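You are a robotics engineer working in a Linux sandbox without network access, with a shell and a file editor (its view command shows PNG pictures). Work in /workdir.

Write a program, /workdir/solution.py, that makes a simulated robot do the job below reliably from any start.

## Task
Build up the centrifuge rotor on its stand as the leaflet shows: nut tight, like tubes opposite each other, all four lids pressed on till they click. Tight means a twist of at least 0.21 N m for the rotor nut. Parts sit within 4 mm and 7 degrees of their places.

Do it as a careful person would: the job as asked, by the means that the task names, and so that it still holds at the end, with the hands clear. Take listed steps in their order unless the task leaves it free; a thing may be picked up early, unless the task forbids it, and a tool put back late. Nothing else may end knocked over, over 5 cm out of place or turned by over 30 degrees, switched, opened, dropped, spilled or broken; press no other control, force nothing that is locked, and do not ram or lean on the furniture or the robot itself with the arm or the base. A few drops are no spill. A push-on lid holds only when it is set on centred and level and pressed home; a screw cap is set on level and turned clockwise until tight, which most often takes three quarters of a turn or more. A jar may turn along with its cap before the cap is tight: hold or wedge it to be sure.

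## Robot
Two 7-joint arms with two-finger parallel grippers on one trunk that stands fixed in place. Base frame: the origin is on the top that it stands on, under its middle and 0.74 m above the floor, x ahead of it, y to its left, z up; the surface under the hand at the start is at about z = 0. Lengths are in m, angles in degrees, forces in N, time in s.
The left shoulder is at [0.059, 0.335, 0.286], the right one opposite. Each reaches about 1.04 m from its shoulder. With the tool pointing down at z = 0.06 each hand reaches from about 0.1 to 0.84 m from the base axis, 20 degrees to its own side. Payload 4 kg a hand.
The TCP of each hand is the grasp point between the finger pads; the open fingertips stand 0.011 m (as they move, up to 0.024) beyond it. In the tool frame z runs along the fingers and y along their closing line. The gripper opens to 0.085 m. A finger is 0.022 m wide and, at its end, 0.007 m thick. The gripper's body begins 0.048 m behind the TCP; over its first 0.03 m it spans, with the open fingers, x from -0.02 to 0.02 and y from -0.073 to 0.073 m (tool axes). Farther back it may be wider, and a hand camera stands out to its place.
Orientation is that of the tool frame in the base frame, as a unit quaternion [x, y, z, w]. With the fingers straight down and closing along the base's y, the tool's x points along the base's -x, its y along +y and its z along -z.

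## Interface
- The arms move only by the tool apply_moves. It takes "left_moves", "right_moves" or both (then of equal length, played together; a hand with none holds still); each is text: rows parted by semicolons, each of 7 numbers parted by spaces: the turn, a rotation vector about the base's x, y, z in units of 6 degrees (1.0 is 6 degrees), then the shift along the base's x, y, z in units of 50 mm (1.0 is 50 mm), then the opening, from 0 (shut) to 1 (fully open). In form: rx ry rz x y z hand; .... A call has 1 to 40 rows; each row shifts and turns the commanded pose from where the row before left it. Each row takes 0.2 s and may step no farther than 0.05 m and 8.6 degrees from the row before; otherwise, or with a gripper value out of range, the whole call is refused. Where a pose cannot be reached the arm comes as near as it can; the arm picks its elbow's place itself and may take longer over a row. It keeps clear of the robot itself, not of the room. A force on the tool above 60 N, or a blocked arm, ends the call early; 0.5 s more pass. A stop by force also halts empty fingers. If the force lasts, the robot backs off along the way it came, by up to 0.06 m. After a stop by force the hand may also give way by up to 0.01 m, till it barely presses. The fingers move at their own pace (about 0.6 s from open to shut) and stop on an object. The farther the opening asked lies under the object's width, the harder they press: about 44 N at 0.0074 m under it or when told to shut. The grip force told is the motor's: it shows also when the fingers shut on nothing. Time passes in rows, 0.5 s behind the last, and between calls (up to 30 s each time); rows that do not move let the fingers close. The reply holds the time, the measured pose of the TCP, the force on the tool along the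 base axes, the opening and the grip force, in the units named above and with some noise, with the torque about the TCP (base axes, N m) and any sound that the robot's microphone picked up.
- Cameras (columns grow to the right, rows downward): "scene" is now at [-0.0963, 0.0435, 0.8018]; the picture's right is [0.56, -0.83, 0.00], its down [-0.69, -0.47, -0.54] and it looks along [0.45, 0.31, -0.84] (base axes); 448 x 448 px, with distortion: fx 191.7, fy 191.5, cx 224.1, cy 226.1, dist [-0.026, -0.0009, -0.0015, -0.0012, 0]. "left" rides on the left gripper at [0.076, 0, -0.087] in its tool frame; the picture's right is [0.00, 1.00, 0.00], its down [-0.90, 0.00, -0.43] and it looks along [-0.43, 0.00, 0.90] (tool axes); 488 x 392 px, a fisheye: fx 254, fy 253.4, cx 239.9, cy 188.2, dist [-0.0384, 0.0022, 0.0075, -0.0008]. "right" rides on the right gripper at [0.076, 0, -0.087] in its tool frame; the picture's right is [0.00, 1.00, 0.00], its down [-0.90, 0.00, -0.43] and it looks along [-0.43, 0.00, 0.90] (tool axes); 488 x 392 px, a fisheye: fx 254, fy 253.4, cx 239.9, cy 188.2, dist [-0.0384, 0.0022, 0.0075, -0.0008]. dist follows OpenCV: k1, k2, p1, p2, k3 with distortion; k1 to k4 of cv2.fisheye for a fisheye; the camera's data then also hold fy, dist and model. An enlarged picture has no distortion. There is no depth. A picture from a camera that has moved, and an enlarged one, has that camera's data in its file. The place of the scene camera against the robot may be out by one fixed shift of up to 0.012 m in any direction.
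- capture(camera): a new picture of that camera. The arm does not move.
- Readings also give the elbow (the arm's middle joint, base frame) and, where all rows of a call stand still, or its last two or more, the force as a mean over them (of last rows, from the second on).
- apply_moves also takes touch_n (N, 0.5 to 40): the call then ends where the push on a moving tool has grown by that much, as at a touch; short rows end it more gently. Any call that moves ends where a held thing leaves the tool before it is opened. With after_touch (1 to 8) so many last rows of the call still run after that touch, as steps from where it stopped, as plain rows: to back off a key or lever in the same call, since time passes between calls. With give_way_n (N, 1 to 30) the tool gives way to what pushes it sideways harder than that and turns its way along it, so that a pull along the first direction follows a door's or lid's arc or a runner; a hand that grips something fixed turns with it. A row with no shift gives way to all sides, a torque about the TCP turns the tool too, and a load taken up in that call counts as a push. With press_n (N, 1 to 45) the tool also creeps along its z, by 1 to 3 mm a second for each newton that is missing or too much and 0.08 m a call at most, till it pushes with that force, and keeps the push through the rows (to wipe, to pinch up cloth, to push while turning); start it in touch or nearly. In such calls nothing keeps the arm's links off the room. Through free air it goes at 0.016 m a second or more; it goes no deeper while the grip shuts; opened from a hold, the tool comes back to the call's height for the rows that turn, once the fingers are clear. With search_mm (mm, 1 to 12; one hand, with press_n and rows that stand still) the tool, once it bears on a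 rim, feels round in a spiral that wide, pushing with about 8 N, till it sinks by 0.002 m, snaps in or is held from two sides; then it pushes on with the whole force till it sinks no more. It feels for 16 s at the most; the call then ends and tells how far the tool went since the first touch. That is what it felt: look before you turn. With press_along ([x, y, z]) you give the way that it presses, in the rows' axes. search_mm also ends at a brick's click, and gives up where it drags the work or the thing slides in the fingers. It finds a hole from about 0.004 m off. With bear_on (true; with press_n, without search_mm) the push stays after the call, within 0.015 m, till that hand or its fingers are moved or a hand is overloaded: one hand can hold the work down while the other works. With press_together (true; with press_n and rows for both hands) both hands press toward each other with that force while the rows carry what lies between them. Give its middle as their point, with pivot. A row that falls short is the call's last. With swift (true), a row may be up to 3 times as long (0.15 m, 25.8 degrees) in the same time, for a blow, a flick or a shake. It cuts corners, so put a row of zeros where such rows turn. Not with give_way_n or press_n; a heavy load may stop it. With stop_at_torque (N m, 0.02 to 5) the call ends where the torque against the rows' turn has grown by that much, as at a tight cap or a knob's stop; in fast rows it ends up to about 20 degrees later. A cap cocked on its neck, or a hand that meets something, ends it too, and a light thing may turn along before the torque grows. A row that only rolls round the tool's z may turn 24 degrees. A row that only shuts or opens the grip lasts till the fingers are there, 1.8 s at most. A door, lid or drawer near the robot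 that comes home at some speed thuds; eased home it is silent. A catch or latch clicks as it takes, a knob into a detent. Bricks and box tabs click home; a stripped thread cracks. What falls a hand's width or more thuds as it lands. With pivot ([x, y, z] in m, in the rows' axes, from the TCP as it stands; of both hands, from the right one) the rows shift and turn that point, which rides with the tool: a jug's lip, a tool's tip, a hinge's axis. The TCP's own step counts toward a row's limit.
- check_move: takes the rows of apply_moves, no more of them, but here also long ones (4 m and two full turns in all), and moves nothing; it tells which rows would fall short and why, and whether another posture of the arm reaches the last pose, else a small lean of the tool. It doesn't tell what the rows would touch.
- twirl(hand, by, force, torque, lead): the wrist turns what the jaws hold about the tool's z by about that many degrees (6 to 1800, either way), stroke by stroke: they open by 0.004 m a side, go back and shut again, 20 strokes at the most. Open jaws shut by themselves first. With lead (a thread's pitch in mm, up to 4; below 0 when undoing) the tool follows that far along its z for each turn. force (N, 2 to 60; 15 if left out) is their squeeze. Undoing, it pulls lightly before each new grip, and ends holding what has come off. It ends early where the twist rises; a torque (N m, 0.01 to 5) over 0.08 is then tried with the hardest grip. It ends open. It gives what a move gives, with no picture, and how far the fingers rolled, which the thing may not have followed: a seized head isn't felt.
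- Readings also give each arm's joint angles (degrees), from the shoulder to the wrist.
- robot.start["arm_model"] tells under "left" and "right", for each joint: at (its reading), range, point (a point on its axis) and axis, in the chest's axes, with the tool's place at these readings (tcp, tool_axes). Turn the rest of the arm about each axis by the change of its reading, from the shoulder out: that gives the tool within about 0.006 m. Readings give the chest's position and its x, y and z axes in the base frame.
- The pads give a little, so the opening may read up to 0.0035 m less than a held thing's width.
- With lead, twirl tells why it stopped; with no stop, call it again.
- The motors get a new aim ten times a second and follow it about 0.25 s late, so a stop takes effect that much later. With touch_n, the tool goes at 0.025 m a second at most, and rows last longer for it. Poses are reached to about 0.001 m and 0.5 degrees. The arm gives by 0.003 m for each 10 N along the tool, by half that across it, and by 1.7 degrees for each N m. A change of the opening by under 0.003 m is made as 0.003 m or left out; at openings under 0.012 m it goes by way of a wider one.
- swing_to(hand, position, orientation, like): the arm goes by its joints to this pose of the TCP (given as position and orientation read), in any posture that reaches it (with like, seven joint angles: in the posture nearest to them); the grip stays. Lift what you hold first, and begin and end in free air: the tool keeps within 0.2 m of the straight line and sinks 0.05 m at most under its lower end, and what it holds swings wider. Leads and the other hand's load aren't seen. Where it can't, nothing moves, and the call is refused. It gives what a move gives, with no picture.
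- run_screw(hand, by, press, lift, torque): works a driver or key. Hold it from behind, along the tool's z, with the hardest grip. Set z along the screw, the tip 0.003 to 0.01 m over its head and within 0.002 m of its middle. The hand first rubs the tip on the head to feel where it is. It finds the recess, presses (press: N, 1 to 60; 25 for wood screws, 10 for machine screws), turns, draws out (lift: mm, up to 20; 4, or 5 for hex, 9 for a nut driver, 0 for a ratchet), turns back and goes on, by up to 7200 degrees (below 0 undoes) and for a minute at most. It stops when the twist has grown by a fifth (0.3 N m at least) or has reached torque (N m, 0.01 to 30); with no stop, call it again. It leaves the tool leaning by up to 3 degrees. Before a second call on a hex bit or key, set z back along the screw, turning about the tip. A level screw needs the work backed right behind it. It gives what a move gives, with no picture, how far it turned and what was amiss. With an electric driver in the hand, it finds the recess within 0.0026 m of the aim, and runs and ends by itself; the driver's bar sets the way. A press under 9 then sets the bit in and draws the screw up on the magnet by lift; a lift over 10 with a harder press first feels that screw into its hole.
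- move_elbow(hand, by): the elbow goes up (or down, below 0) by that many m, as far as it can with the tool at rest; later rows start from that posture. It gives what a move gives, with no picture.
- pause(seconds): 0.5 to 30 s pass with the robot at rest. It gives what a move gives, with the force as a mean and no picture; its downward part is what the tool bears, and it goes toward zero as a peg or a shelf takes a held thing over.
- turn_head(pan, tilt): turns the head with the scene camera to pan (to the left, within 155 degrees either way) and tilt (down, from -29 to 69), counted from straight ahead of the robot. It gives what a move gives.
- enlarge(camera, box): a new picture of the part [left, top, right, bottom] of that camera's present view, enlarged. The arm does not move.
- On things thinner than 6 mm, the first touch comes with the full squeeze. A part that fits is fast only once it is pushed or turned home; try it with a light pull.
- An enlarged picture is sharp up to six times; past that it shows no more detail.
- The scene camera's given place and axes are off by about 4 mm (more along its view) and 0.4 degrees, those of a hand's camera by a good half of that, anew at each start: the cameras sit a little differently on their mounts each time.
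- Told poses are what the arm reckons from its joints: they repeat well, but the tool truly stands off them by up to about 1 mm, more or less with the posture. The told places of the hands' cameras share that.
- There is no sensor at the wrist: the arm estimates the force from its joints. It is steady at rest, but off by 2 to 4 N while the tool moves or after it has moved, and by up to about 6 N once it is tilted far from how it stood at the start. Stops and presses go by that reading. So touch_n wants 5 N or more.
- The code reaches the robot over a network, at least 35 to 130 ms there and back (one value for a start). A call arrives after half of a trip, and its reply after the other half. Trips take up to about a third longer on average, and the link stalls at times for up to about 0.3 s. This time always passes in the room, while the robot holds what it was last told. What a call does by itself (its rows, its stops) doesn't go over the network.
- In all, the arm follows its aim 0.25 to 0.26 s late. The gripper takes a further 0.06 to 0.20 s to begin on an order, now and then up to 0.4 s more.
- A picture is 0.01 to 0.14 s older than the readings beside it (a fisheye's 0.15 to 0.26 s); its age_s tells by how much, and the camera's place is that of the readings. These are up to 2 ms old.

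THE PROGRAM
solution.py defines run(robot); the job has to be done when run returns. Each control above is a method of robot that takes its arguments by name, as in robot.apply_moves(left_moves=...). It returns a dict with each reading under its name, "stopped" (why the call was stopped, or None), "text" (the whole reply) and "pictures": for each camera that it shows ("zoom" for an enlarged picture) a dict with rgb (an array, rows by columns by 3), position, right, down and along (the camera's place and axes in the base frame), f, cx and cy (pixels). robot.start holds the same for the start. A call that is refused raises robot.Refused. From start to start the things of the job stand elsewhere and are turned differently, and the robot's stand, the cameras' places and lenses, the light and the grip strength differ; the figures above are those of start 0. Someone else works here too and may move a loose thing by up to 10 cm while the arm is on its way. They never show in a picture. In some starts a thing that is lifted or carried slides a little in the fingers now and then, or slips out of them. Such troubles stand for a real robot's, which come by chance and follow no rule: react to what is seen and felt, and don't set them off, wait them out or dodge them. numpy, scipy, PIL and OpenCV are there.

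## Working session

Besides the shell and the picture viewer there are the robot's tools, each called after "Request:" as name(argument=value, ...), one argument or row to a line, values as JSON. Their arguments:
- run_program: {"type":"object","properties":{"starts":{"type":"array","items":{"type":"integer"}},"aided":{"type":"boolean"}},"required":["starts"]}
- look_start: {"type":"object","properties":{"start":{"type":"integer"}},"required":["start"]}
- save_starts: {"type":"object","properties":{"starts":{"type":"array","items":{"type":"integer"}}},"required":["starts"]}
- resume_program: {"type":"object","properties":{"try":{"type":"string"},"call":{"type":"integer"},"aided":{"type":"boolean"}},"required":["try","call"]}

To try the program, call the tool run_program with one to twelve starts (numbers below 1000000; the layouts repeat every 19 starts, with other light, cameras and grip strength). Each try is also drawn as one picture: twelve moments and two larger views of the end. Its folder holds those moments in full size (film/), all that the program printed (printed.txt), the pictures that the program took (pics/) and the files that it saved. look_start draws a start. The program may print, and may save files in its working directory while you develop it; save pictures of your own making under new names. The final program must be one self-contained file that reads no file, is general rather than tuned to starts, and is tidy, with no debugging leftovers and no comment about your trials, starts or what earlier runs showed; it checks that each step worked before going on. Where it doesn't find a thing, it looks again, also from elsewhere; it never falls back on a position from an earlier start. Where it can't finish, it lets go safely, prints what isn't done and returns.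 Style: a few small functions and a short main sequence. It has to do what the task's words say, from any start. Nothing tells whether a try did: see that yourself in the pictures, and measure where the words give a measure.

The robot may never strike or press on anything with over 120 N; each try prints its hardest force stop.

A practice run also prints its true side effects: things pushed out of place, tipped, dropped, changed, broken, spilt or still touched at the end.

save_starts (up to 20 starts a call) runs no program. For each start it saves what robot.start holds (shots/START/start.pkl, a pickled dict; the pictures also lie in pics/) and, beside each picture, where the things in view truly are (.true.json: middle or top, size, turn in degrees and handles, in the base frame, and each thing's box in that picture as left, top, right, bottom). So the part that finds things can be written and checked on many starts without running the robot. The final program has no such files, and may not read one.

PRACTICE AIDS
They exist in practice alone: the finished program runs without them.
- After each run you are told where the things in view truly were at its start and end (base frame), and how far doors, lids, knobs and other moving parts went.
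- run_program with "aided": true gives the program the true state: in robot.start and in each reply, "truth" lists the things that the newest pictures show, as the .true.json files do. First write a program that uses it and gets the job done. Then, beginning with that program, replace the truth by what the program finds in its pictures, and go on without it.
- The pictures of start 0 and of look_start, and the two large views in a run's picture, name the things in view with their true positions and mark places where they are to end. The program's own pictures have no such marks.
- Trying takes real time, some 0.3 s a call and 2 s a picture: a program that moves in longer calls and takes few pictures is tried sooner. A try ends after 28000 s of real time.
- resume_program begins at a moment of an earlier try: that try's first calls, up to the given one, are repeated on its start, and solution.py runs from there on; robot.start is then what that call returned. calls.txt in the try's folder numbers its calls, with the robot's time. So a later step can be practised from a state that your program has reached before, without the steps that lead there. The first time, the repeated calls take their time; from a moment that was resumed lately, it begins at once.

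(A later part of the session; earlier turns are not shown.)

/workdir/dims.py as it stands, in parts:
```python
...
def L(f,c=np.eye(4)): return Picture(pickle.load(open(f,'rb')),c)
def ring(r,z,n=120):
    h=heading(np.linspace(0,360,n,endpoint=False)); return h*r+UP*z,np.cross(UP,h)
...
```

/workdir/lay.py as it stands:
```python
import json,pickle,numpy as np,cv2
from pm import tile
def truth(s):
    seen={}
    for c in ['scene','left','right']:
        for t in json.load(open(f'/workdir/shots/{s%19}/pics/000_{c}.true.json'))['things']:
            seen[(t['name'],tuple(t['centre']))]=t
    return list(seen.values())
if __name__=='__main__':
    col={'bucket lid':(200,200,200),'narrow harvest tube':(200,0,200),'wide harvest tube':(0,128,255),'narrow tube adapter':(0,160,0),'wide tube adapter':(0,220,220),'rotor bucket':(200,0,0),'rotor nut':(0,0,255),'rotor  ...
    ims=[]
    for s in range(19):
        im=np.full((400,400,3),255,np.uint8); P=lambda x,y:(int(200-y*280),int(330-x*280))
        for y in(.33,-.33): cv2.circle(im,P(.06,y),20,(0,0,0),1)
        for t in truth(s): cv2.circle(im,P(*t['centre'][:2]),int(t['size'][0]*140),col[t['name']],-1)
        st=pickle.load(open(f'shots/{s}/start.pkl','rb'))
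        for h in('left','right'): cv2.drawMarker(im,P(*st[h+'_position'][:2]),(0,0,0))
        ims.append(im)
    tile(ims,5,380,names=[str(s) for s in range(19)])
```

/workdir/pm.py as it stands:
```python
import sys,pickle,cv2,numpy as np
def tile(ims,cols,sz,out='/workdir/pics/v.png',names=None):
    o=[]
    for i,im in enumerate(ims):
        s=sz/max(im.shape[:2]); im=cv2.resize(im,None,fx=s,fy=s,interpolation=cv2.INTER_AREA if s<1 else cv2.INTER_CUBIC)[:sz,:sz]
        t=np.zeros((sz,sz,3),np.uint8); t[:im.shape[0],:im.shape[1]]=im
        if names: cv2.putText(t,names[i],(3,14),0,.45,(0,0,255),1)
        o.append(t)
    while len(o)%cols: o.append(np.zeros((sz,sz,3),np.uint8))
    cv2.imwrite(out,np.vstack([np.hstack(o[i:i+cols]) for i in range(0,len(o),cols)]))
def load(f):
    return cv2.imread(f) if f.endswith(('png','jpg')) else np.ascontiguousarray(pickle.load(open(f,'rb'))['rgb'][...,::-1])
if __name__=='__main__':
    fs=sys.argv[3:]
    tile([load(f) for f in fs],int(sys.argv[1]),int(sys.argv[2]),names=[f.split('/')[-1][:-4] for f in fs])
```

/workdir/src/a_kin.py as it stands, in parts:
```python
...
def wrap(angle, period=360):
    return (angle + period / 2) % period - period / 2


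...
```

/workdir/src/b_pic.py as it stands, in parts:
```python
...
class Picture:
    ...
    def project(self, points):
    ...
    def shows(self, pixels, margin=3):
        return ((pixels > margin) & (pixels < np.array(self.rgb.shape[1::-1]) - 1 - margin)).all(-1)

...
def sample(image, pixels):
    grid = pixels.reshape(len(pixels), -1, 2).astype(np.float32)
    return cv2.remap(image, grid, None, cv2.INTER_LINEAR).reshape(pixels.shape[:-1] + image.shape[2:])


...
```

Request:
run_program(
  starts=[19,21,25,26,30,33,35,37],
  aided=true,
)

```text
start 19: the program ran to its end; ended at 36 s after 24 calls; force stops 0; side effects: none; picture: runs/010_start19/film.png
truly, at the start (base frame, m): rotor stand middle [0.587, 0.311, 0.056], turned -178.0 degrees; rotor yoke middle [0.838, 0.263, 0.017], turned -175.0 degrees; rotor bucket middle [0.416, 0.378, 0.04], turned 17.0 degrees; wide tube adapter middle [0.562, 0.469, 0.044], turned -102.0 degrees; wide harvest tube middle [0.429, 0.217, 0.063], turned 180.0 degrees; rotor bucket middle [0.476, 0.496, 0.04], turned 157.0 degrees; narrow tube adapter middle [0.99, 0.448, 0.044], turned 66.0 degrees; narrow harvest tube middle [0.429, 0.273, 0.063], turned 180.0 degrees; rotor bucket middle [0.226, 0.517, 0.04], turned 97.0 degrees; wide tube adapter middle [0.748, 0.439, 0.044], turned -115.0 degrees; wide harvest tube middle [0.266, 0.324, 0.058], turned -169.0 degrees; rotor bucket middle [0.272, 0.175, 0.04], turned -150.0 degrees; narrow tube adapter middle [0.713, 0.568, 0.044], turned -13.0 degrees; narrow harvest tube middle [0.365, 0.273, 0.063], turned 180.0 degrees; rotor nut middle [0.337, 0.562, 0.009], turned -123.0 degrees; bucket lid middle [0.581, 0.548, 0.03], turned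 4.0 degrees
truly, at the end (base frame, m): rotor stand middle [0.587, 0.311, 0.056], turned -178.0 degrees; rotor yoke middle [0.838, 0.263, 0.017], turned -175.0 degrees; rotor bucket middle [0.416, 0.378, 0.04], turned 17.0 degrees; wide tube adapter middle [0.562, 0.469, 0.044], turned -102.0 degrees; wide harvest tube middle [0.429, 0.217, 0.063], turned 180.0 degrees; rotor bucket middle [0.476, 0.496, 0.04], turned 157.0 degrees; narrow tube adapter middle [0.99, 0.448, 0.044], turned 66.0 degrees; narrow harvest tube middle [0.429, 0.273, 0.063], turned 180.0 degrees; rotor bucket middle [0.226, 0.517, 0.04], turned 97.0 degrees; wide tube adapter middle [0.748, 0.439, 0.044], turned -115.0 degrees; wide harvest tube middle [0.266, 0.324, 0.058], turned -169.0 degrees; rotor bucket middle [0.272, 0.175, 0.04], turned -150.0 degrees; narrow tube adapter middle [0.713, 0.568, 0.044], turned -13.0 degrees; narrow harvest tube middle [0.365, 0.273, 0.063], turned 180.0 degrees; rotor nut middle [0.337, 0.562, 0.009], turned -123.0 degrees; bucket lid middle [0.581, 0.548, 0.03], turned 4.0 degrees

start 21: the program ran to its end; ended at 37 s after 24 calls; force stops 0; side effects: none; picture: runs/010_start21/film.png
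truly, at the start (base frame, m): rotor stand middle [0.6, 0.32, 0.056], turned 180.0 degrees; rotor yoke middle [0.867, 0.284, 0.017], turned -179.0 degrees; rotor bucket middle [0.424, 0.554, 0.04], turned -22.0 degrees; wide tube adapter middle [0.766, 0.436, 0.044], turned -87.0 degrees; wide harvest tube middle [0.728, 0.168, 0.058], turned 90.0 degrees; rotor bucket middle [0.519, 0.558, 0.04], turned -173.0 degrees; narrow tube adapter middle [0.612, 0.518, 0.044], turned 78.0 degrees; narrow harvest tube middle [0.38, 0.313, 0.063], turned -164.0 degrees; rotor bucket middle [0.37, 0.437, 0.04], turned 7.0 degrees; wide tube adapter middle [0.838, 0.569, 0.044], turned -149.0 degrees; wide harvest tube middle [0.178, 0.25, 0.058], turned 85.0 degrees; rotor bucket middle [0.192, 0.336, 0.04], turned -14.0 degrees; narrow tube adapter middle [0.744, 0.509, 0.044], turned -140.0 degrees; narrow harvest tube middle [0.319, 0.296, 0.063], turned -164.0 degrees; rotor nut middle [0.678, 0.577, 0.009], turned 78.0 degrees; bucket lid middle [0.23, 0.541, 0.03], turned 177.0 degrees
truly, at the end (base frame, m): rotor stand middle [0.6, 0.32, 0.056], turned 180.0 degrees; rotor yoke middle [0.867, 0.284, 0.017], turned -179.0 degrees; rotor bucket middle [0.424, 0.554, 0.04], turned -22.0 degrees; wide tube adapter middle [0.766, 0.436, 0.044], turned -87.0 degrees; wide harvest tube middle [0.728, 0.168, 0.058], turned 90.0 degrees; rotor bucket middle [0.519, 0.558, 0.04], turned -173.0 degrees; narrow tube adapter middle [0.612, 0.518, 0.044], turned 78.0 degrees; narrow harvest tube middle [0.38, 0.313, 0.063], turned -164.0 degrees; rotor bucket middle [0.37, 0.437, 0.04], turned 7.0 degrees; wide tube adapter middle [0.838, 0.569, 0.044], turned -149.0 degrees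; wide harvest tube middle [0.178, 0.25, 0.058], turned 85.0 degrees; rotor bucket middle [0.192, 0.336, 0.04], turned -14.0 degrees; narrow tube adapter middle [0.744, 0.509, 0.044], turned -140.0 degrees; narrow harvest tube middle [0.319, 0.296, 0.063], turned -164.0 degrees; rotor nut middle [0.678, 0.577, 0.009], turned 78.0 degrees; bucket lid middle [0.23, 0.541, 0.03], turned 177.0 degrees

start 25: the program ran to its end; ended at 43 s after 24 calls; force stops 0; side effects: none; picture: runs/010_start25/film.png
truly, at the start (base frame, m): rotor stand middle [0.455, -0.124, 0.056], turned 0.0 degrees; rotor yoke middle [0.226, -0.064, 0.017], turned 85.0 degrees; rotor bucket middle [0.529, -0.285, 0.04], turned 89.0 degrees; wide tube adapter middle [0.519, -0.374, 0.044], turned -177.0 degrees; wide harvest tube middle [0.672, -0.138, 0.058], turned 64.0 degrees; rotor bucket middle [0.68, -0.237, 0.04], turned 14.0 degrees; narrow tube adapter middle [0.322, -0.28, 0.044], turned 79.0 degrees; narrow harvest tube middle [0.63, -0.052, 0.063], turned 0.0 degrees; rotor bucket middle [0.631, -0.332, 0.04], turned 98.0 degrees; wide tube adapter middle [0.432, -0.324, 0.044], turned 179.0 degrees; wide harvest tube middle [0.767, -0.019, 0.058], turned -49.0 degrees; rotor bucket middle [0.859, -0.076, 0.04], turned 20.0 degrees; narrow tube adapter middle [0.158, -0.274, 0.044], turned 5.0 degrees; narrow harvest tube middle [0.694, -0.053, 0.063], turned 0.0 degrees; rotor nut middle [0.28, -0.218, 0.009], turned 169.0 degrees; bucket lid middle [0.872, -0.184, 0.03], turned 151.0 degrees
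truly, at the end (base frame, m): rotor stand middle [0.455, -0.124, 0.056], turned 0.0 degrees; rotor yoke middle [0.226, -0.064, 0.017], turned 85.0 degrees; rotor bucket middle [0.529, -0.285, 0.04], turned 89.0 degrees; wide tube adapter middle [0.519, -0.374, 0.044], turned -177.0 degrees; wide harvest tube middle [0.672, -0.138, 0.058], turned 64.0 degrees; rotor bucket middle [0.68, -0.237, 0.04], turned 14.0 degrees; narrow tube adapter middle [0.322, -0.28, 0.044], turned 79.0 degrees; narrow harvest tube middle [0.63, -0.052, 0.063], turned 0.0 degrees; rotor bucket middle [0.631, -0.332, 0.04], turned 98.0 degrees; wide tube adapter middle [0.432, -0.324, 0.044], turned 179.0 degrees; wide harvest tube middle [0.767, -0.019, 0.058], turned -49.0 degrees; rotor bucket middle [0.859, -0.076, 0.04], turned 20.0 degrees; narrow tube adapter middle [0.158, -0.274, 0.044], turned 5.0 degrees; narrow harvest tube middle [0.694, -0.053, 0.063], turned 0.0 degrees; rotor nut middle [0.28, -0.218, 0.009], turned 169.0 degrees; bucket lid middle [0.872, -0.184, 0.03], turned 151.0 degrees

start 26: the program ran to its end; ended at 37 s after 24 calls; force stops 0; side effects: none; picture: runs/010_start26/film.png
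truly, at the start (base frame, m): rotor stand middle [0.614, 0.197, 0.056], turned 170.0 degrees; rotor yoke middle [0.874, 0.178, 0.017], turned -109.0 degrees; rotor bucket middle [0.608, 0.382, 0.04], turned -100.0 degrees; wide tube adapter middle [0.708, 0.371, 0.044], turned -72.0 degrees; wide harvest tube middle [0.223, 0.093, 0.058], turned 118.0 degrees; rotor bucket middle [0.405, 0.372, 0.04], turned -95.0 degrees; narrow tube adapter middle [0.839, 0.464, 0.044], turned 64.0 degrees; narrow harvest tube middle [0.439, 0.212, 0.063], turned -178.0 degrees; rotor bucket middle [0.32, 0.308, 0.04], turned -170.0 degrees; wide tube adapter middle [0.464, 0.445, 0.044], turned -96.0 degrees; wide harvest tube middle [0.179, 0.205, 0.058], turned 139.0 degrees; rotor bucket middle [0.231, 0.314, 0.04], turned 91.0 degrees; narrow tube adapter middle [0.685, 0.465, 0.044], turned -55.0 degrees; narrow harvest tube middle [0.375, 0.21, 0.063], turned -178.0 degrees; rotor nut middle [0.251, 0.382, 0.009], turned -76.0 degrees; bucket lid middle [0.371, 0.452, 0.03], turned 179.0 degrees
truly, at the end (base frame, m): rotor stand middle [0.614, 0.197, 0.056], turned 170.0 degrees; rotor yoke middle [0.874, 0.178, 0.017], turned -109.0 degrees; rotor bucket middle [0.608, 0.382, 0.04], turned -100.0 degrees; wide tube adapter middle [0.708, 0.371, 0.044], turned -72.0 degrees; wide harvest tube middle [0.223, 0.093, 0.058], turned 118.0 degrees; rotor bucket middle [0.405, 0.372, 0.04], turned -95.0 degrees; narrow tube adapter middle [0.839, 0.464, 0.044], turned 64.0 degrees; narrow harvest tube middle [0.439, 0.212, 0.063], turned -178.0 degrees; rotor bucket middle [0.32, 0.308, 0.04], turned -170.0 degrees; wide tube adapter middle [0.464, 0.445, 0.044], turned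 -96.0 degrees; wide harvest tube middle [0.179, 0.205, 0.058], turned 139.0 degrees; rotor bucket middle [0.231, 0.314, 0.04], turned 91.0 degrees; narrow tube adapter middle [0.685, 0.465, 0.044], turned -55.0 degrees; narrow harvest tube middle [0.375, 0.21, 0.063], turned -178.0 degrees; rotor nut middle [0.251, 0.382, 0.009], turned -76.0 degrees; bucket lid middle [0.371, 0.452, 0.03], turned 179.0 degrees

start 30: the program ran to its end; ended at 47 s after 24 calls; force stops 0; side effects: none; picture: runs/010_start30/film.png
truly, at the start (base frame, m): rotor stand middle [0.5, -0.12, 0.056], turned 0.0 degrees; rotor yoke middle [0.239, -0.072, 0.017], turned 17.0 degrees; rotor bucket middle [0.516, -0.366, 0.04], turned 92.0 degrees; wide tube adapter middle [0.338, -0.264, 0.044], turned 23.0 degrees; wide harvest tube middle [0.55, 0.028, 0.058], turned 98.0 degrees; rotor bucket middle [0.602, -0.356, 0.04], turned 171.0 degrees; narrow tube adapter middle [0.17, -0.358, 0.044], turned 140.0 degrees; narrow harvest tube middle [0.661, -0.049, 0.063], turned 2.0 degrees; rotor bucket middle [0.704, -0.133, 0.04], turned -3.0 degrees; wide tube adapter middle [0.483, -0.282, 0.044], turned 43.0 degrees; wide harvest tube middle [0.797, -0.059, 0.058], turned -72.0 degrees; rotor bucket middle [0.791, -0.167, 0.04], turned 90.0 degrees; narrow tube adapter middle [0.379, -0.355, 0.044], turned 160.0 degrees; narrow harvest tube middle [0.725, -0.047, 0.063], turned 2.0 degrees; rotor nut middle [0.719, -0.364, 0.009], turned -152.0 degrees; bucket lid middle [0.76, -0.248, 0.03], turned 95.0 degrees
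truly, at the end (base frame, m): rotor stand middle [0.5, -0.12, 0.056], turned 0.0 degrees; rotor yoke middle [0.239, -0.072, 0.017], turned 17.0 degrees; rotor bucket middle [0.516, -0.366, 0.04], turned 92.0 degrees; wide tube adapter middle [0.338, -0.264, 0.044], turned 23.0 degrees; wide harvest tube middle [0.55, 0.028, 0.058], turned 98.0 degrees; rotor bucket middle [0.602, -0.356, 0.04], turned 171.0 degrees; narrow tube adapter middle [0.17, -0.358, 0.044], turned 140.0 degrees; narrow harvest tube middle [0.661, -0.049, 0.063], turned 2.0 degrees; rotor bucket middle [0.704, -0.133, 0.04], turned -3.0 degrees; wide tube adapter middle [0.483, -0.282, 0.044], turned 43.0 degrees; wide harvest tube middle [0.797, -0.059, 0.058], turned -72.0 degrees; rotor bucket middle [0.791, -0.167, 0.04], turned 90.0 degrees; narrow tube adapter middle [0.379, -0.355, 0.044], turned 160.0 degrees; narrow harvest tube middle [0.725, -0.047, 0.063], turned 2.0 degrees; rotor nut middle [0.719, -0.364, 0.009], turned -152.0 degrees; bucket lid middle [0.76, -0.248, 0.03], turned 95.0 degrees

start 33: the program ran to its end; ended at 35 s after 24 calls; force stops 0; side effects: none; picture: runs/010_start33/film.png
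truly, at the start (base frame, m): rotor stand middle [0.6, 0.324, 0.056], turned 179.0 degrees; rotor yoke middle [0.866, 0.288, 0.017], turned -71.0 degrees; rotor bucket middle [0.502, 0.48, 0.04], turned -90.0 degrees; wide tube adapter middle [0.597, 0.478, 0.044], turned -13.0 degrees; wide harvest tube middle [0.447, 0.412, 0.058], turned -117.0 degrees; rotor bucket middle [0.403, 0.518, 0.04], turned -123.0 degrees; narrow tube adapter middle [0.899, 0.459, 0.044], turned -171.0 degrees; narrow harvest tube middle [0.421, 0.305, 0.063], turned -173.0 degrees; rotor bucket middle [0.285, 0.514, 0.04], turned 91.0 degrees; wide tube adapter middle [0.614, 0.57, 0.044], turned -41.0 degrees; wide harvest tube middle [0.307, 0.169, 0.058], turned -174.0 degrees; rotor bucket middle [0.316, 0.402, 0.04], turned -94.0 degrees; narrow tube adapter middle [0.673, 0.481, 0.044], turned 86.0 degrees; narrow harvest tube middle [0.357, 0.297, 0.063], turned -173.0 degrees; rotor nut middle [0.392, 0.368, 0.009], turned -172.0 degrees; bucket lid middle [0.193, 0.427, 0.03], turned 143.0 degrees
truly, at the end (base frame, m): rotor stand middle [0.6, 0.324, 0.056], turned 179.0 degrees; rotor yoke middle [0.866, 0.288, 0.017], turned -71.0 degrees; rotor bucket middle [0.502, 0.48, 0.04], turned -90.0 degrees; wide tube adapter middle [0.597, 0.478, 0.044], turned -13.0 degrees; wide harvest tube middle [0.447, 0.412, 0.058], turned -117.0 degrees; rotor bucket middle [0.403, 0.518, 0.04], turned -123.0 degrees; narrow tube adapter middle [0.899, 0.459, 0.044], turned -171.0 degrees; narrow harvest tube middle [0.421, 0.305, 0.063], turned -173.0 degrees; rotor bucket middle [0.285, 0.514, 0.04], turned 91.0 degrees; wide tube adapter middle [0.614, 0.57, 0.044], turned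 -41.0 degrees; wide harvest tube middle [0.307, 0.169, 0.058], turned -174.0 degrees; rotor bucket middle [0.316, 0.402, 0.04], turned -94.0 degrees; narrow tube adapter middle [0.673, 0.481, 0.044], turned 86.0 degrees; narrow harvest tube middle [0.357, 0.297, 0.063], turned -173.0 degrees; rotor nut middle [0.392, 0.368, 0.009], turned -172.0 degrees; bucket lid middle [0.193, 0.427, 0.03], turned 143.0 degrees

start 35: the program ran to its end; ended at 42 s after 24 calls; force stops 0; side effects: none; picture: runs/010_start35/film.png
truly, at the start (base frame, m): rotor stand middle [0.49, -0.128, 0.056], turned 0.0 degrees; rotor yoke middle [0.234, -0.059, 0.017], turned -7.0 degrees; rotor bucket middle [0.678, -0.338, 0.04], turned 93.0 degrees; wide tube adapter middle [0.338, -0.218, 0.044], turned 102.0 degrees; wide harvest tube middle [0.558, 0.028, 0.058], turned 93.0 degrees; rotor bucket middle [0.724, -0.262, 0.04], turned 88.0 degrees; narrow tube adapter middle [0.6, -0.373, 0.044], turned 163.0 degrees; narrow harvest tube middle [0.66, -0.045, 0.063], turned -7.0 degrees; rotor bucket middle [0.539, -0.3, 0.04], turned -85.0 degrees; wide tube adapter middle [0.23, -0.325, 0.044], turned 6.0 degrees; wide harvest tube middle [0.821, -0.136, 0.058], turned 44.0 degrees; rotor bucket middle [0.714, -0.165, 0.04], turned -26.0 degrees; narrow tube adapter middle [0.085, -0.234, 0.044], turned 162.0 degrees; narrow harvest tube middle [0.724, -0.053, 0.063], turned -7.0 degrees; rotor nut middle [0.47, -0.382, 0.009], turned 149.0 degrees; bucket lid middle [0.774, -0.348, 0.03], turned 174.0 degrees
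truly, at the end (base frame, m): rotor stand middle [0.49, -0.128, 0.056], turned 0.0 degrees; rotor yoke middle [0.234, -0.059, 0.017], turned -7.0 degrees; rotor bucket middle [0.678, -0.338, 0.04], turned 93.0 degrees; wide tube adapter middle [0.338, -0.218, 0.044], turned 102.0 degrees; wide harvest tube middle [0.558, 0.028, 0.058], turned 93.0 degrees; rotor bucket middle [0.724, -0.262, 0.04], turned 88.0 degrees; narrow tube adapter middle [0.6, -0.373, 0.044], turned 163.0 degrees; narrow harvest tube middle [0.66, -0.045, 0.063], turned -7.0 degrees; rotor bucket middle [0.539, -0.3, 0.04], turned -85.0 degrees; wide tube adapter middle [0.23, -0.325, 0.044], turned 6.0 degrees; wide harvest tube middle [0.821, -0.136, 0.058], turned 44.0 degrees; rotor bucket middle [0.714, -0.165, 0.04], turned -26.0 degrees; narrow tube adapter middle [0.085, -0.234, 0.044], turned 162.0 degrees; narrow harvest tube middle [0.724, -0.053, 0.063], turned -7.0 degrees; rotor nut middle [0.47, -0.382, 0.009], turned 149.0 degrees; bucket lid middle [0.774, -0.348, 0.03], turned 174.0 degrees

start 37: the program ran to its end; ended at 36 s after 24 calls; force stops 0; side effects: none; picture: runs/010_start37/film.png
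truly, at the start (base frame, m): rotor stand middle [0.593, 0.275, 0.056], turned -177.0 degrees; rotor yoke middle [0.872, 0.277, 0.017], turned 159.0 degrees; rotor bucket middle [0.519, 0.463, 0.04], turned -70.0 degrees; wide tube adapter middle [0.999, 0.454, 0.044], turned 56.0 degrees; wide harvest tube middle [0.283, 0.176, 0.058], turned -133.0 degrees; rotor bucket middle [0.37, 0.479, 0.04], turned -83.0 degrees; narrow tube adapter middle [0.659, 0.436, 0.044], turned -62.0 degrees; narrow harvest tube middle [0.431, 0.263, 0.063], turned -179.0 degrees; rotor bucket middle [0.203, 0.302, 0.04], turned -96.0 degrees; wide tube adapter middle [0.747, 0.488, 0.044], turned 35.0 degrees; wide harvest tube middle [0.175, 0.396, 0.058], turned 45.0 degrees; rotor bucket middle [0.298, 0.359, 0.04], turned 147.0 degrees; narrow tube adapter middle [0.566, 0.558, 0.044], turned 92.0 degrees; narrow harvest tube middle [0.367, 0.261, 0.063], turned -179.0 degrees; rotor nut middle [0.401, 0.367, 0.009], turned 90.0 degrees; bucket lid middle [0.456, 0.558, 0.03], turned -6.0 degrees
truly, at the end (base frame, m): rotor stand middle [0.593, 0.275, 0.056], turned -177.0 degrees; rotor yoke middle [0.872, 0.277, 0.017], turned 159.0 degrees; rotor bucket middle [0.519, 0.463, 0.04], turned -70.0 degrees; wide tube adapter middle [0.999, 0.454, 0.044], turned 56.0 degrees; wide harvest tube middle [0.283, 0.176, 0.058], turned -133.0 degrees; rotor bucket middle [0.37, 0.479, 0.04], turned -83.0 degrees; narrow tube adapter middle [0.659, 0.436, 0.044], turned -62.0 degrees; narrow harvest tube middle [0.431, 0.263, 0.063], turned -179.0 degrees; rotor bucket middle [0.203, 0.302, 0.04], turned -96.0 degrees; wide tube adapter middle [0.747, 0.488, 0.044], turned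 35.0 degrees; wide harvest tube middle [0.175, 0.396, 0.058], turned 45.0 degrees; rotor bucket middle [0.298, 0.359, 0.04], turned 147.0 degrees; narrow tube adapter middle [0.566, 0.558, 0.044], turned 92.0 degrees; narrow harvest tube middle [0.367, 0.261, 0.063], turned -179.0 degrees; rotor nut middle [0.401, 0.367, 0.009], turned 90.0 degrees; bucket lid middle [0.456, 0.558, 0.03], turned -6.0 degrees
```

```bash
cd /workdir; cut -c1-150 runs/010_start25/log.txt; python pm.py 4 488 runs/010_start19/s?_w.pkl runs/010_start19/z?.pkl runs/010_start19/h*.pkl runs/010_start21/hz.pkl runs/010_start25/hz.pkl
```

```text
[-25.9, 57.9]
swing c=0.2 dq=[ 7. -0.  7.  0.  0.  0.  0.] t=7.0 dt=3.7 p=[0.3595, 0.4292, 0.4501] F=[0.9, 0.9, -0.1] T=[-0.16, -0.02, 0.03] w=0.0853 g=0.1 err [-0.
swing c=0.2 dq=[-6. -0. -3. -0. -1. -1.  4.] t=11.0 dt=2.4 p=[0.1647, -0.2435, 0.3224] F=[0.6, 0.6, 0.3] T=[-0.11, 0.25, -0.06] w=0.0853 g=0.1 err [-0
swing c=0.0 dq=[ 1.  0.  1.  0.  0.  0. -0.] t=16.9 dt=2.6 p=[0.4227, -0.2544, 0.3185] F=[-0.2, 0.9, 2.7] T=[-0.29, 0.27, -0.04] w=0.0853 g=0.0 err [-
swing c=0.0 dq=[ 0.  0.  0. -0. -0.  0.  0.] t=20.8 dt=1.4 p=[0.6729, -0.2544, 0.3183] F=[-1.2, 0.6, 0.9] T=[-0.13, 0.04, -0.04] w=0.0853 g=0.1 err [ 
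swing c=0.0 dq=[ 1. -0.  2. -0. -1. -0.  1.] t=24.1 dt=1.2 p=[0.6725, 0.0065, 0.3191] F=[0.4, -0.9, 2.4] T=[0.02, 0.14, 0.01] w=0.0853 g=0.0 err [-0.4
swing c=0.0 dq=[-3.  0. -3. -0.  1.  0. -1.] t=28.2 dt=1.5 p=[0.4234, -0.0025, 0.319] F=[0.8, 1.2, 0.8] T=[-0.23, 0.1, -0.09] w=0.0853 g=0.0 err [-0.6
swing c=0.1 dq=[-7.  0. -8. -0.  1.  0. -1.] t=33.1 dt=1.9 p=[0.1726, 0.0058, 0.3192] F=[0.6, 0.3, 0.2] T=[-0.1, 0.18, -0.04] w=0.0853 g=0.1 err [-0.3
swing c=0.3 dq=[ 1. -0.  1.  0. -0. -0.  0.] t=42.4 dt=4.4 p=[0.1598, -0.7266, 0.4494] F=[1.0, 0.5, 0.2] T=[-0.11, 0.23, 0.08] w=0.0853 g=0.1 err [-0.
```

View /workdir/pics/v.png

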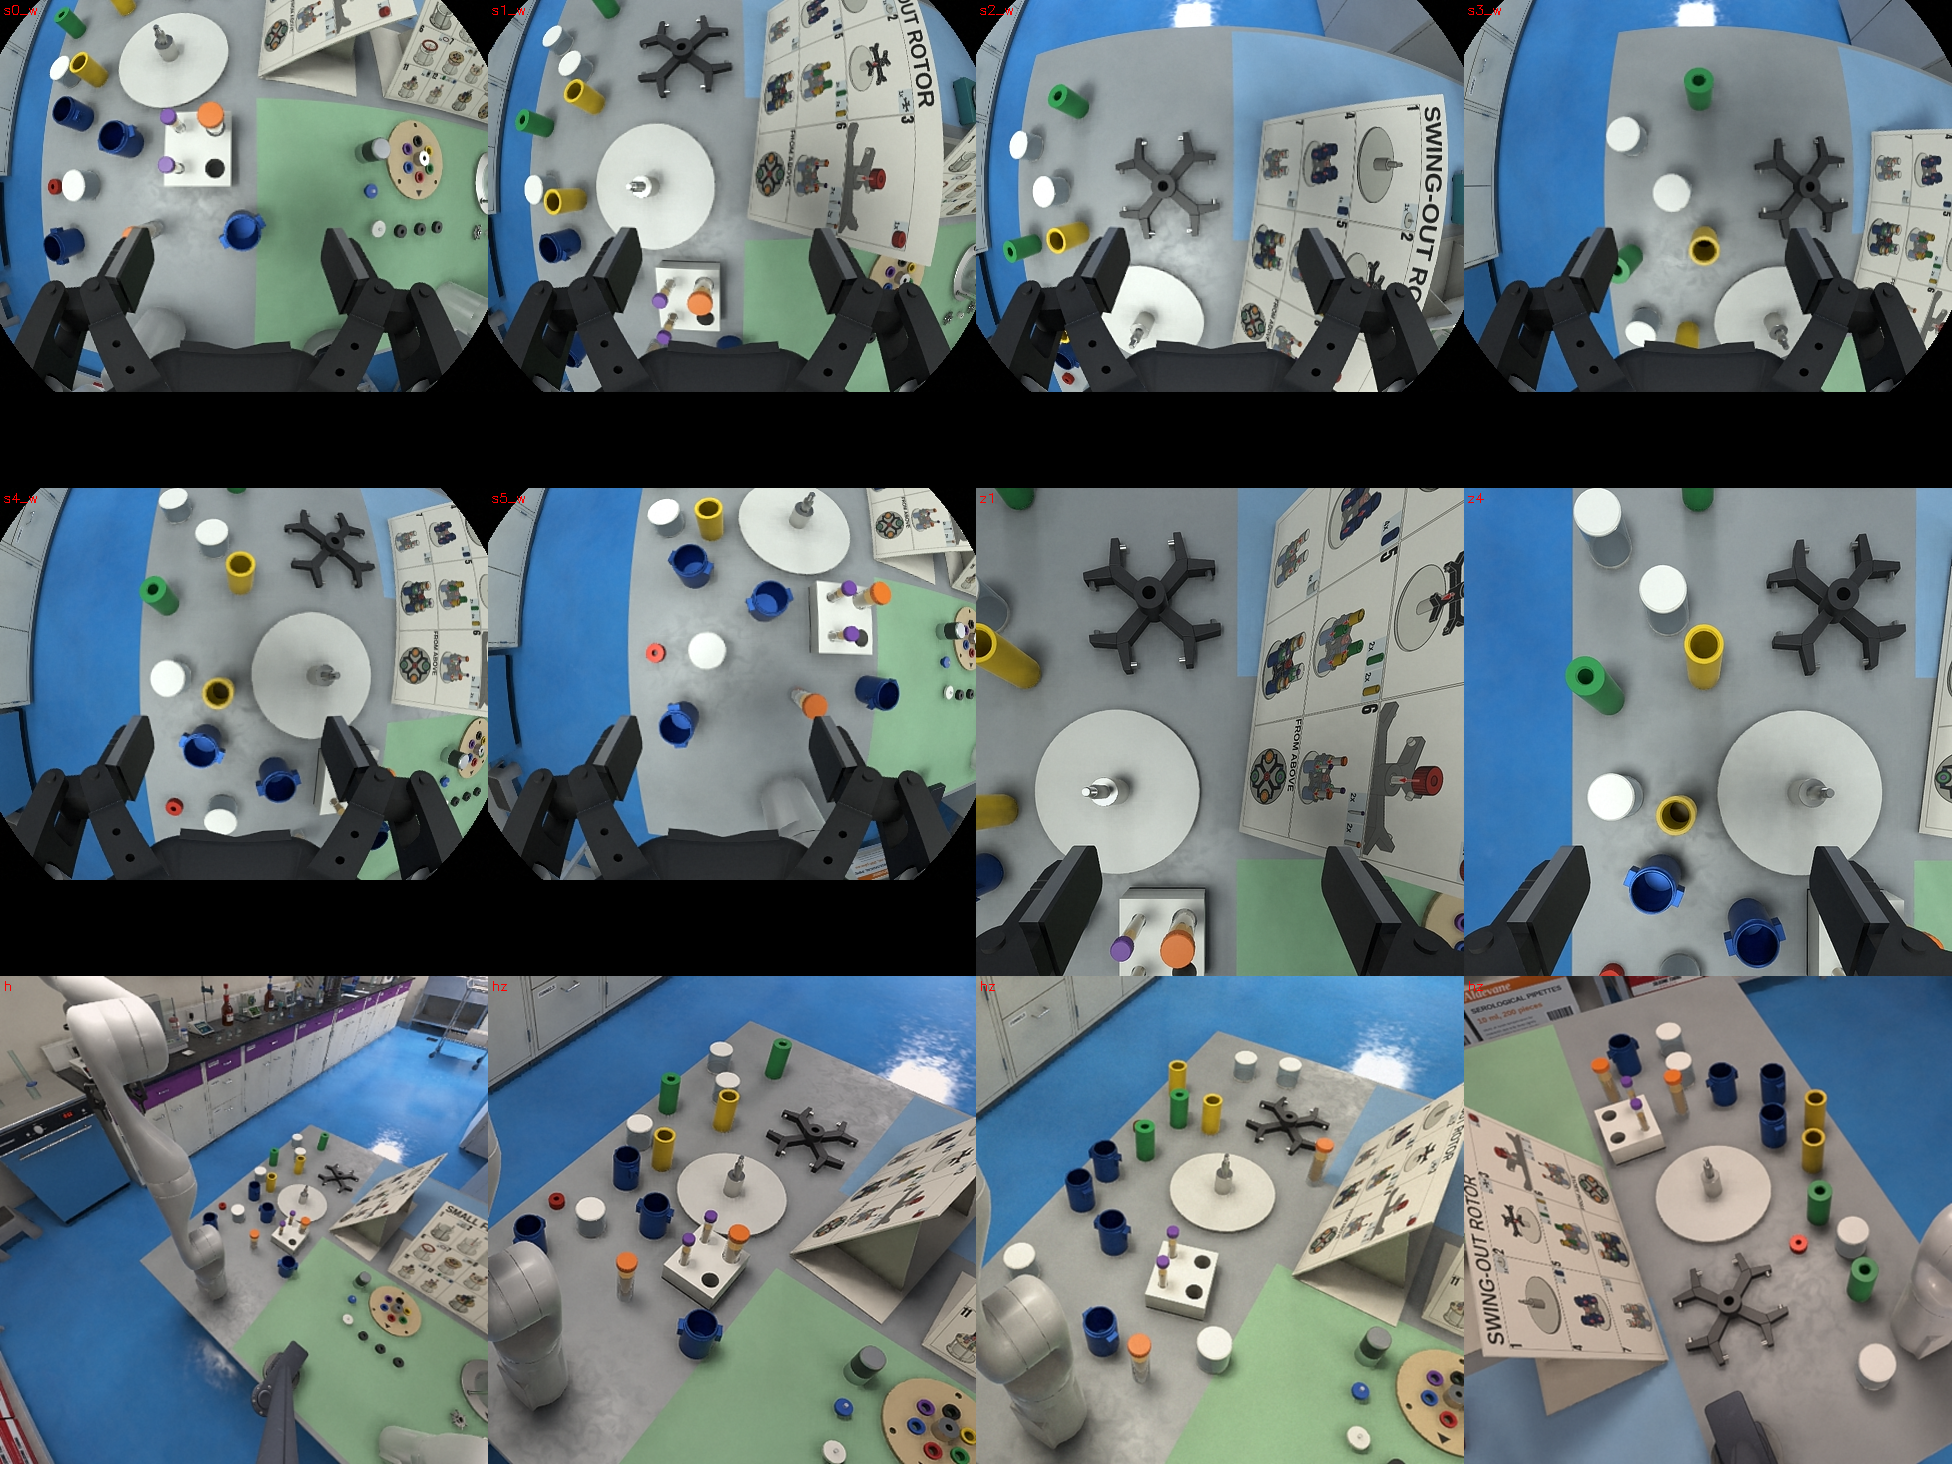

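```bash
cd /workdir; python pm.py 4 488 runs/010_start{21,26,33,37}/s{3,5}_w.pkl runs/010_start{25,30}/s{0,2}_w.pkl
```

```text
(no output)
```

View /workdir/pics/v.png

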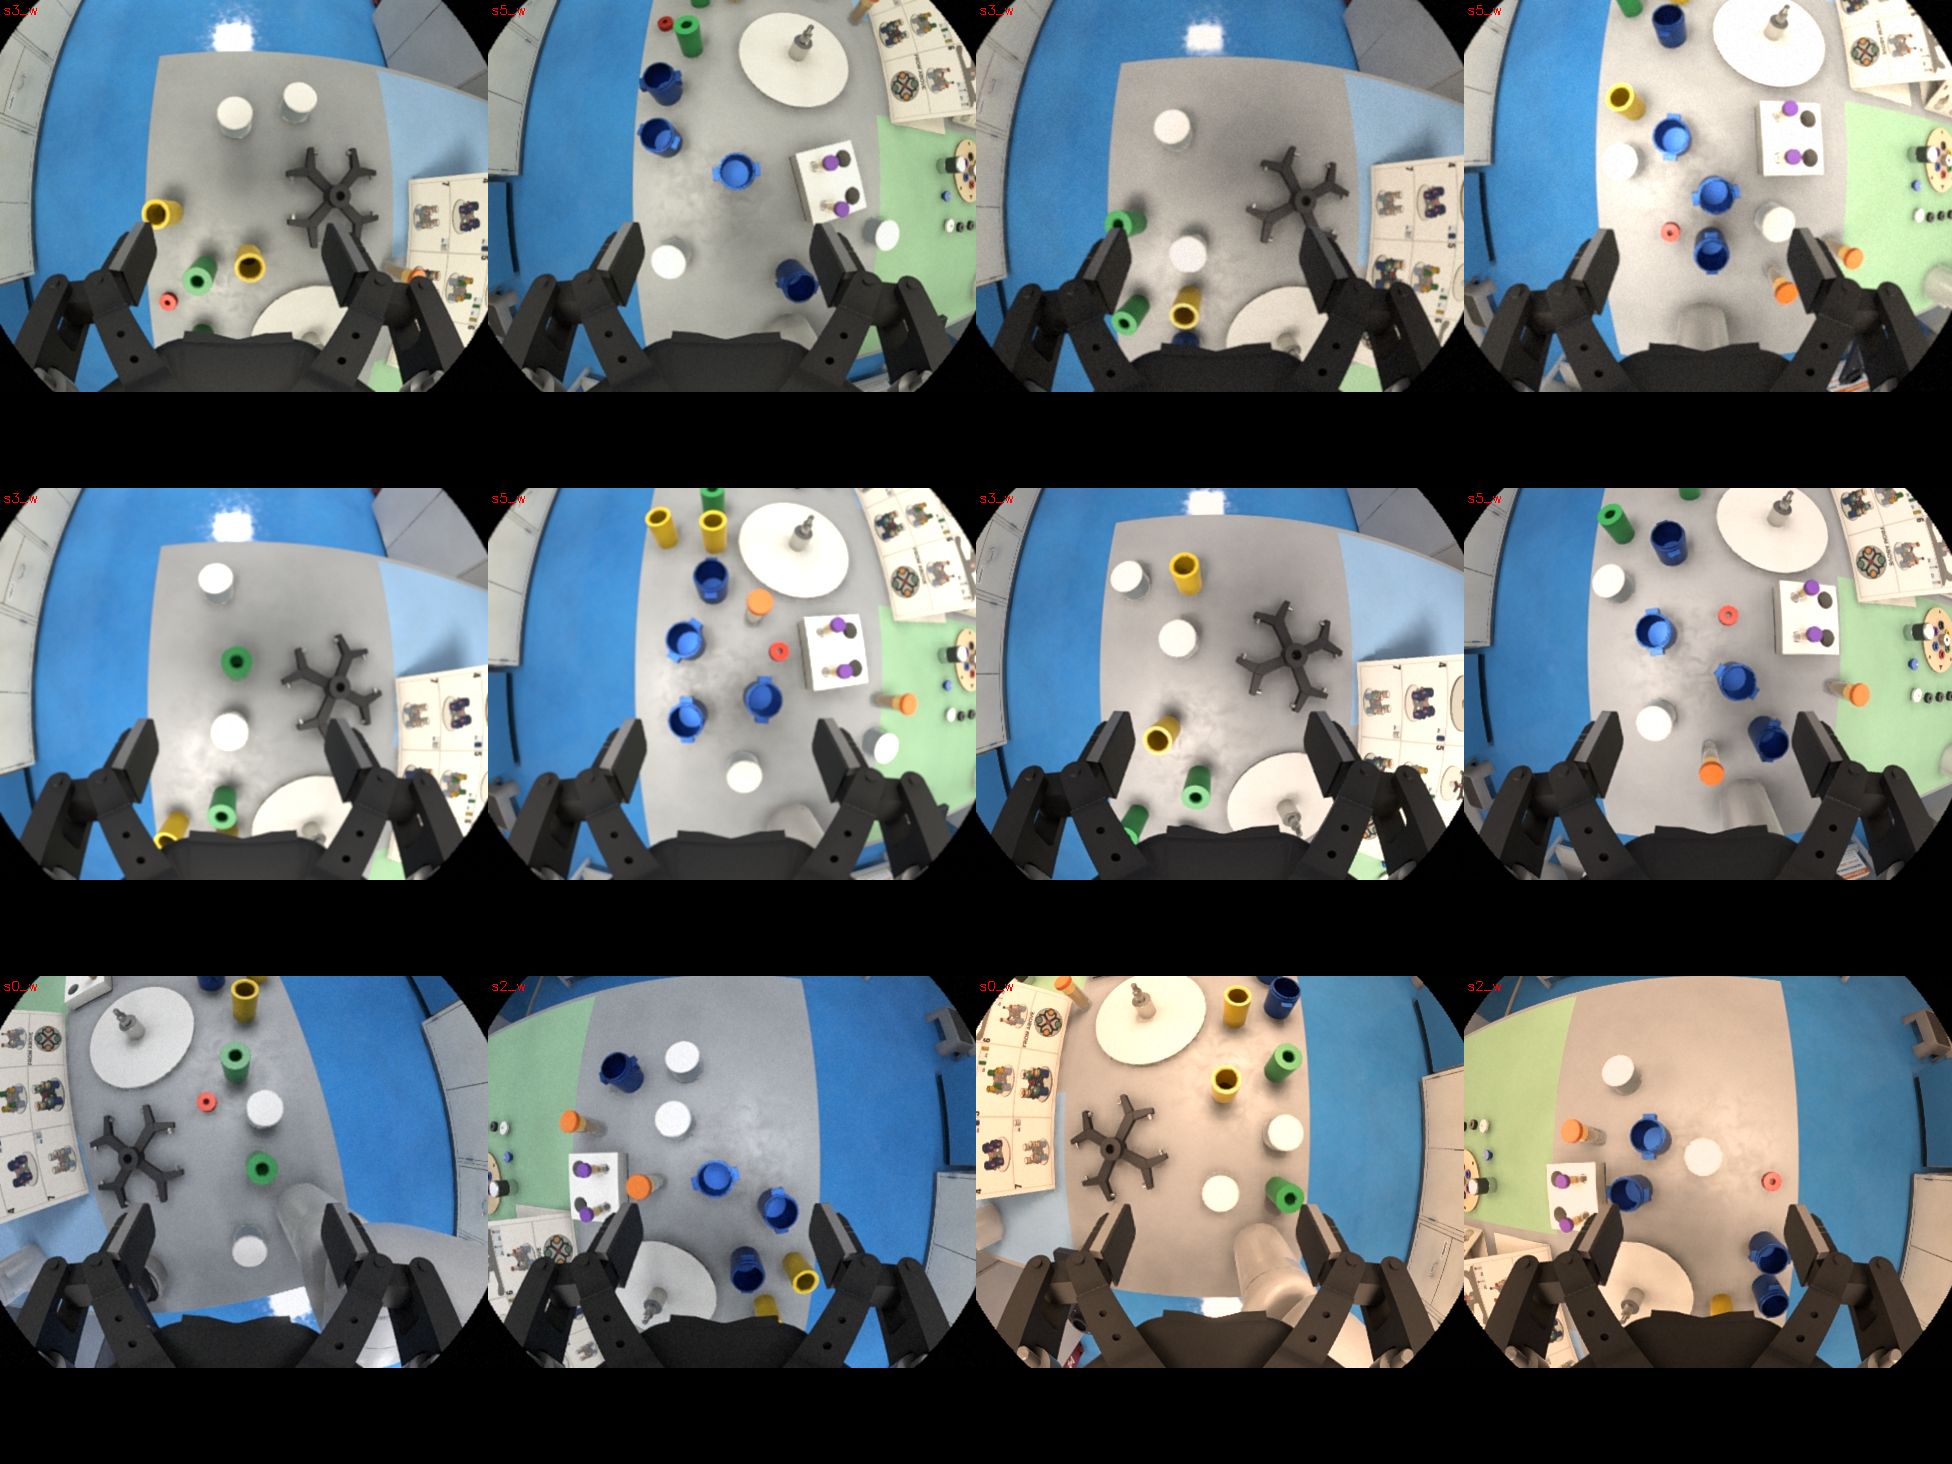

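```bash
cd /workdir; cat > colstat.py <<'E'
from dims import *
from lay import truth
import glob
def balance(rgb):
    rgb=rgb.astype(np.float32)+1; px=rgb[::4,::4].reshape(-1,3); px=px[(px.min(1)>70)&(px.max(1)<250)]
    grey=np.ones(3)
    for tol in(.3,.15,.08):
        p=px/grey; sel=np.ptp(p,axis=1)<tol*p.max(1); grey=np.median(px[sel]/px[sel].mean(1,keepdims=True),0)
    return (rgb/grey).astype(np.float32),grey,np.median(px[sel])
R={'bucket lid':.015,'narrow harvest tube':.005,'wide harvest tube':.009,'narrow tube adapter':.016,'wide tube adapter':.019,'rotor bucket':.022,'rotor nut':.011,'rotor stand':.08,'rotor yoke':.014}
st={k:[] for k in R}
for d in sorted(glob.glob('runs/010_*')):
    s=int(d.split('start')[1]); gs=[]
    for k in range(6):
        p=L(f'{d}/s{k}_w.pkl'); im,g,lv=balance(p.rgb); gs.append(np.r_[g.round(2),lv])
        for t in truth(s):
            z=.012 if 'stand' in t['name'] else t['foot_top_z'][1]
            u=p.project(ring(R[t['name']],z,24)[0]+np.array(t['centre'])*[1,1,0])
            if not p.shows(u,12).all() or u[:,1].max()>215 or np.linalg.norm(u-[240,190],axis=1).max()>250: continue
            c=sample(im,u[:,None])[:,0]; h=cv2.cvtColor(np.median(c,0)[None,None]/lv,cv2.COLOR_RGB2HSV)[0,0]
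            st[t['name']].append(h)
    print(s,gs[0],gs[4])
for k,v in st.items():
    v=np.array(v); 
    if 'nut' in k: v[:,0]=wrap(v[:,0])
    print(k,len(v),[np.percentile(v[:,j],[0,3,50,97,100]).round(2).tolist() for j in range(3)])
p=L('runs/010_start19/s0_w.pkl'); im,g,lv=balance(p.rgb)
for n,(x,y) in dict(floor=(20,200),mat=(300,180),wood=(405,180)).items(): print(n,cv2.cvtColor(im[y:y+1,x:x+1]/lv,cv2.COLOR_RGB2HSV))
E
python colstat.py
```

```text
19 [  0.96   1.02   1.02 159.  ] [  0.96   1.02   1.02 151.  ]
21 [  1.03   1.02   0.95 181.  ] [  1.02   1.02   0.96 171.  ]
25 [  0.97   1.     1.03 149.  ] [  1.   1.   1. 163.]
26 [  1.05   1.01   0.94 186.  ] [  1.05   1.01   0.94 182.  ]
30 [  1.16   0.99   0.85 173.  ] [  1.16   0.99   0.85 175.  ]
33 [  1.02   1.01   0.98 207.  ] [  1.01   1.01   0.98 200.  ]
35 [  1.     1.01   0.99 165.  ] [  1.01   1.01   0.98 177.  ]
37 [  1.05   1.     0.95 166.  ] [  1.04   1.     0.96 181.  ]
bucket lid 17 [[0.48, 8.32, 207.25, 339.78, 344.36], [0.01, 0.01, 0.05, 0.17, 0.17], [1.36, 1.37, 1.53, 1.71, 1.71]]
narrow harvest tube 38 [[267.71, 268.67, 272.43, 274.73, 276.53], [0.27, 0.29, 0.46, 0.54, 0.55], [1.04, 1.06, 1.16, 1.28, 1.3]]
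wide harvest tube 21 [[20.48, 21.53, 24.68, 41.39, 51.98], [0.15, 0.26, 0.61, 0.79, 0.81], [1.2, 1.21, 1.42, 1.6, 1.62]]
narrow tube adapter 33 [[126.2, 128.85, 136.36, 140.45, 140.5], [0.26, 0.31, 0.57, 0.62, 0.62], [0.8, 0.8, 0.99, 1.26, 1.27]]
wide tube adapter 36 [[46.08, 46.16, 49.84, 65.3, 93.04], [0.23, 0.3, 0.64, 0.73, 0.74], [0.9, 0.9, 1.23, 1.51, 1.56]]
rotor bucket 52 [[213.01, 214.09, 220.61, 223.79, 224.72], [0.43, 0.56, 0.66, 0.75, 0.79], [0.32, 0.4, 0.55, 1.06, 1.22]]
rotor nut 19 [[3.1, 3.81, 5.33, 66.87, 137.1], [0.37, 0.43, 0.69, 0.73, 0.74], [0.8, 0.83, 1.24, 1.7, 1.7]]
rotor stand 11 [[27.43, 27.79, 36.17, 223.96, 224.73], [0.01, 0.02, 0.04, 0.07, 0.08], [1.26, 1.27, 1.38, 1.5, 1.5]]
rotor yoke 25 [[3.28, 3.52, 258.91, 343.12, 358.95], [0.01, 0.01, 0.03, 0.06, 0.08], [0.32, 0.32, 0.41, 0.61, 0.61]]
floor [[[210.28146      0.68290067   1.0078549 ]]]
mat [[[121.15479      0.19725564   0.9506174 ]]]
wood [[[34.39661    0.2789067  1.2261822]]]
```

```bash
cd /workdir; ls runs/008_start0/*.pkl runs/009_start0/*.pkl | xargs -n1 basename | tr '\n' ' '; python pm.py 4 488 runs/009_start0/{b,a,t,l}_grip.pkl runs/009_start0/{t,l}_over_w.pkl runs/009_start0/{b,l}_done.pkl runs/008_start0/{y,n}_{grip,over}.pkl
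```

```text
n_done.pkl n_grip.pkl n_hover.pkl n_on.pkl n_over.pkl n_side.pkl y_done.pkl y_grip.pkl y_hover.pkl y_hover_w.pkl y_lift.pkl y_over.pkl y_over_w.pkl y_pre.pkl y_side.pkl y_side_w.pkl a_done.pkl a_grip.pkl a_over.pkl a_side.pkl b_done.pkl b_grip.pkl b_over.pkl b_side.pkl b_side_w.pkl l_done.pkl l_grip.pkl l_over.pkl l_over_w.pkl l_side.pkl l_side2.pkl n_done.pkl n_done_w.pkl t_done.pkl t_grip.pkl t_over.pkl t_over_w.pkl t_side.pkl 
```

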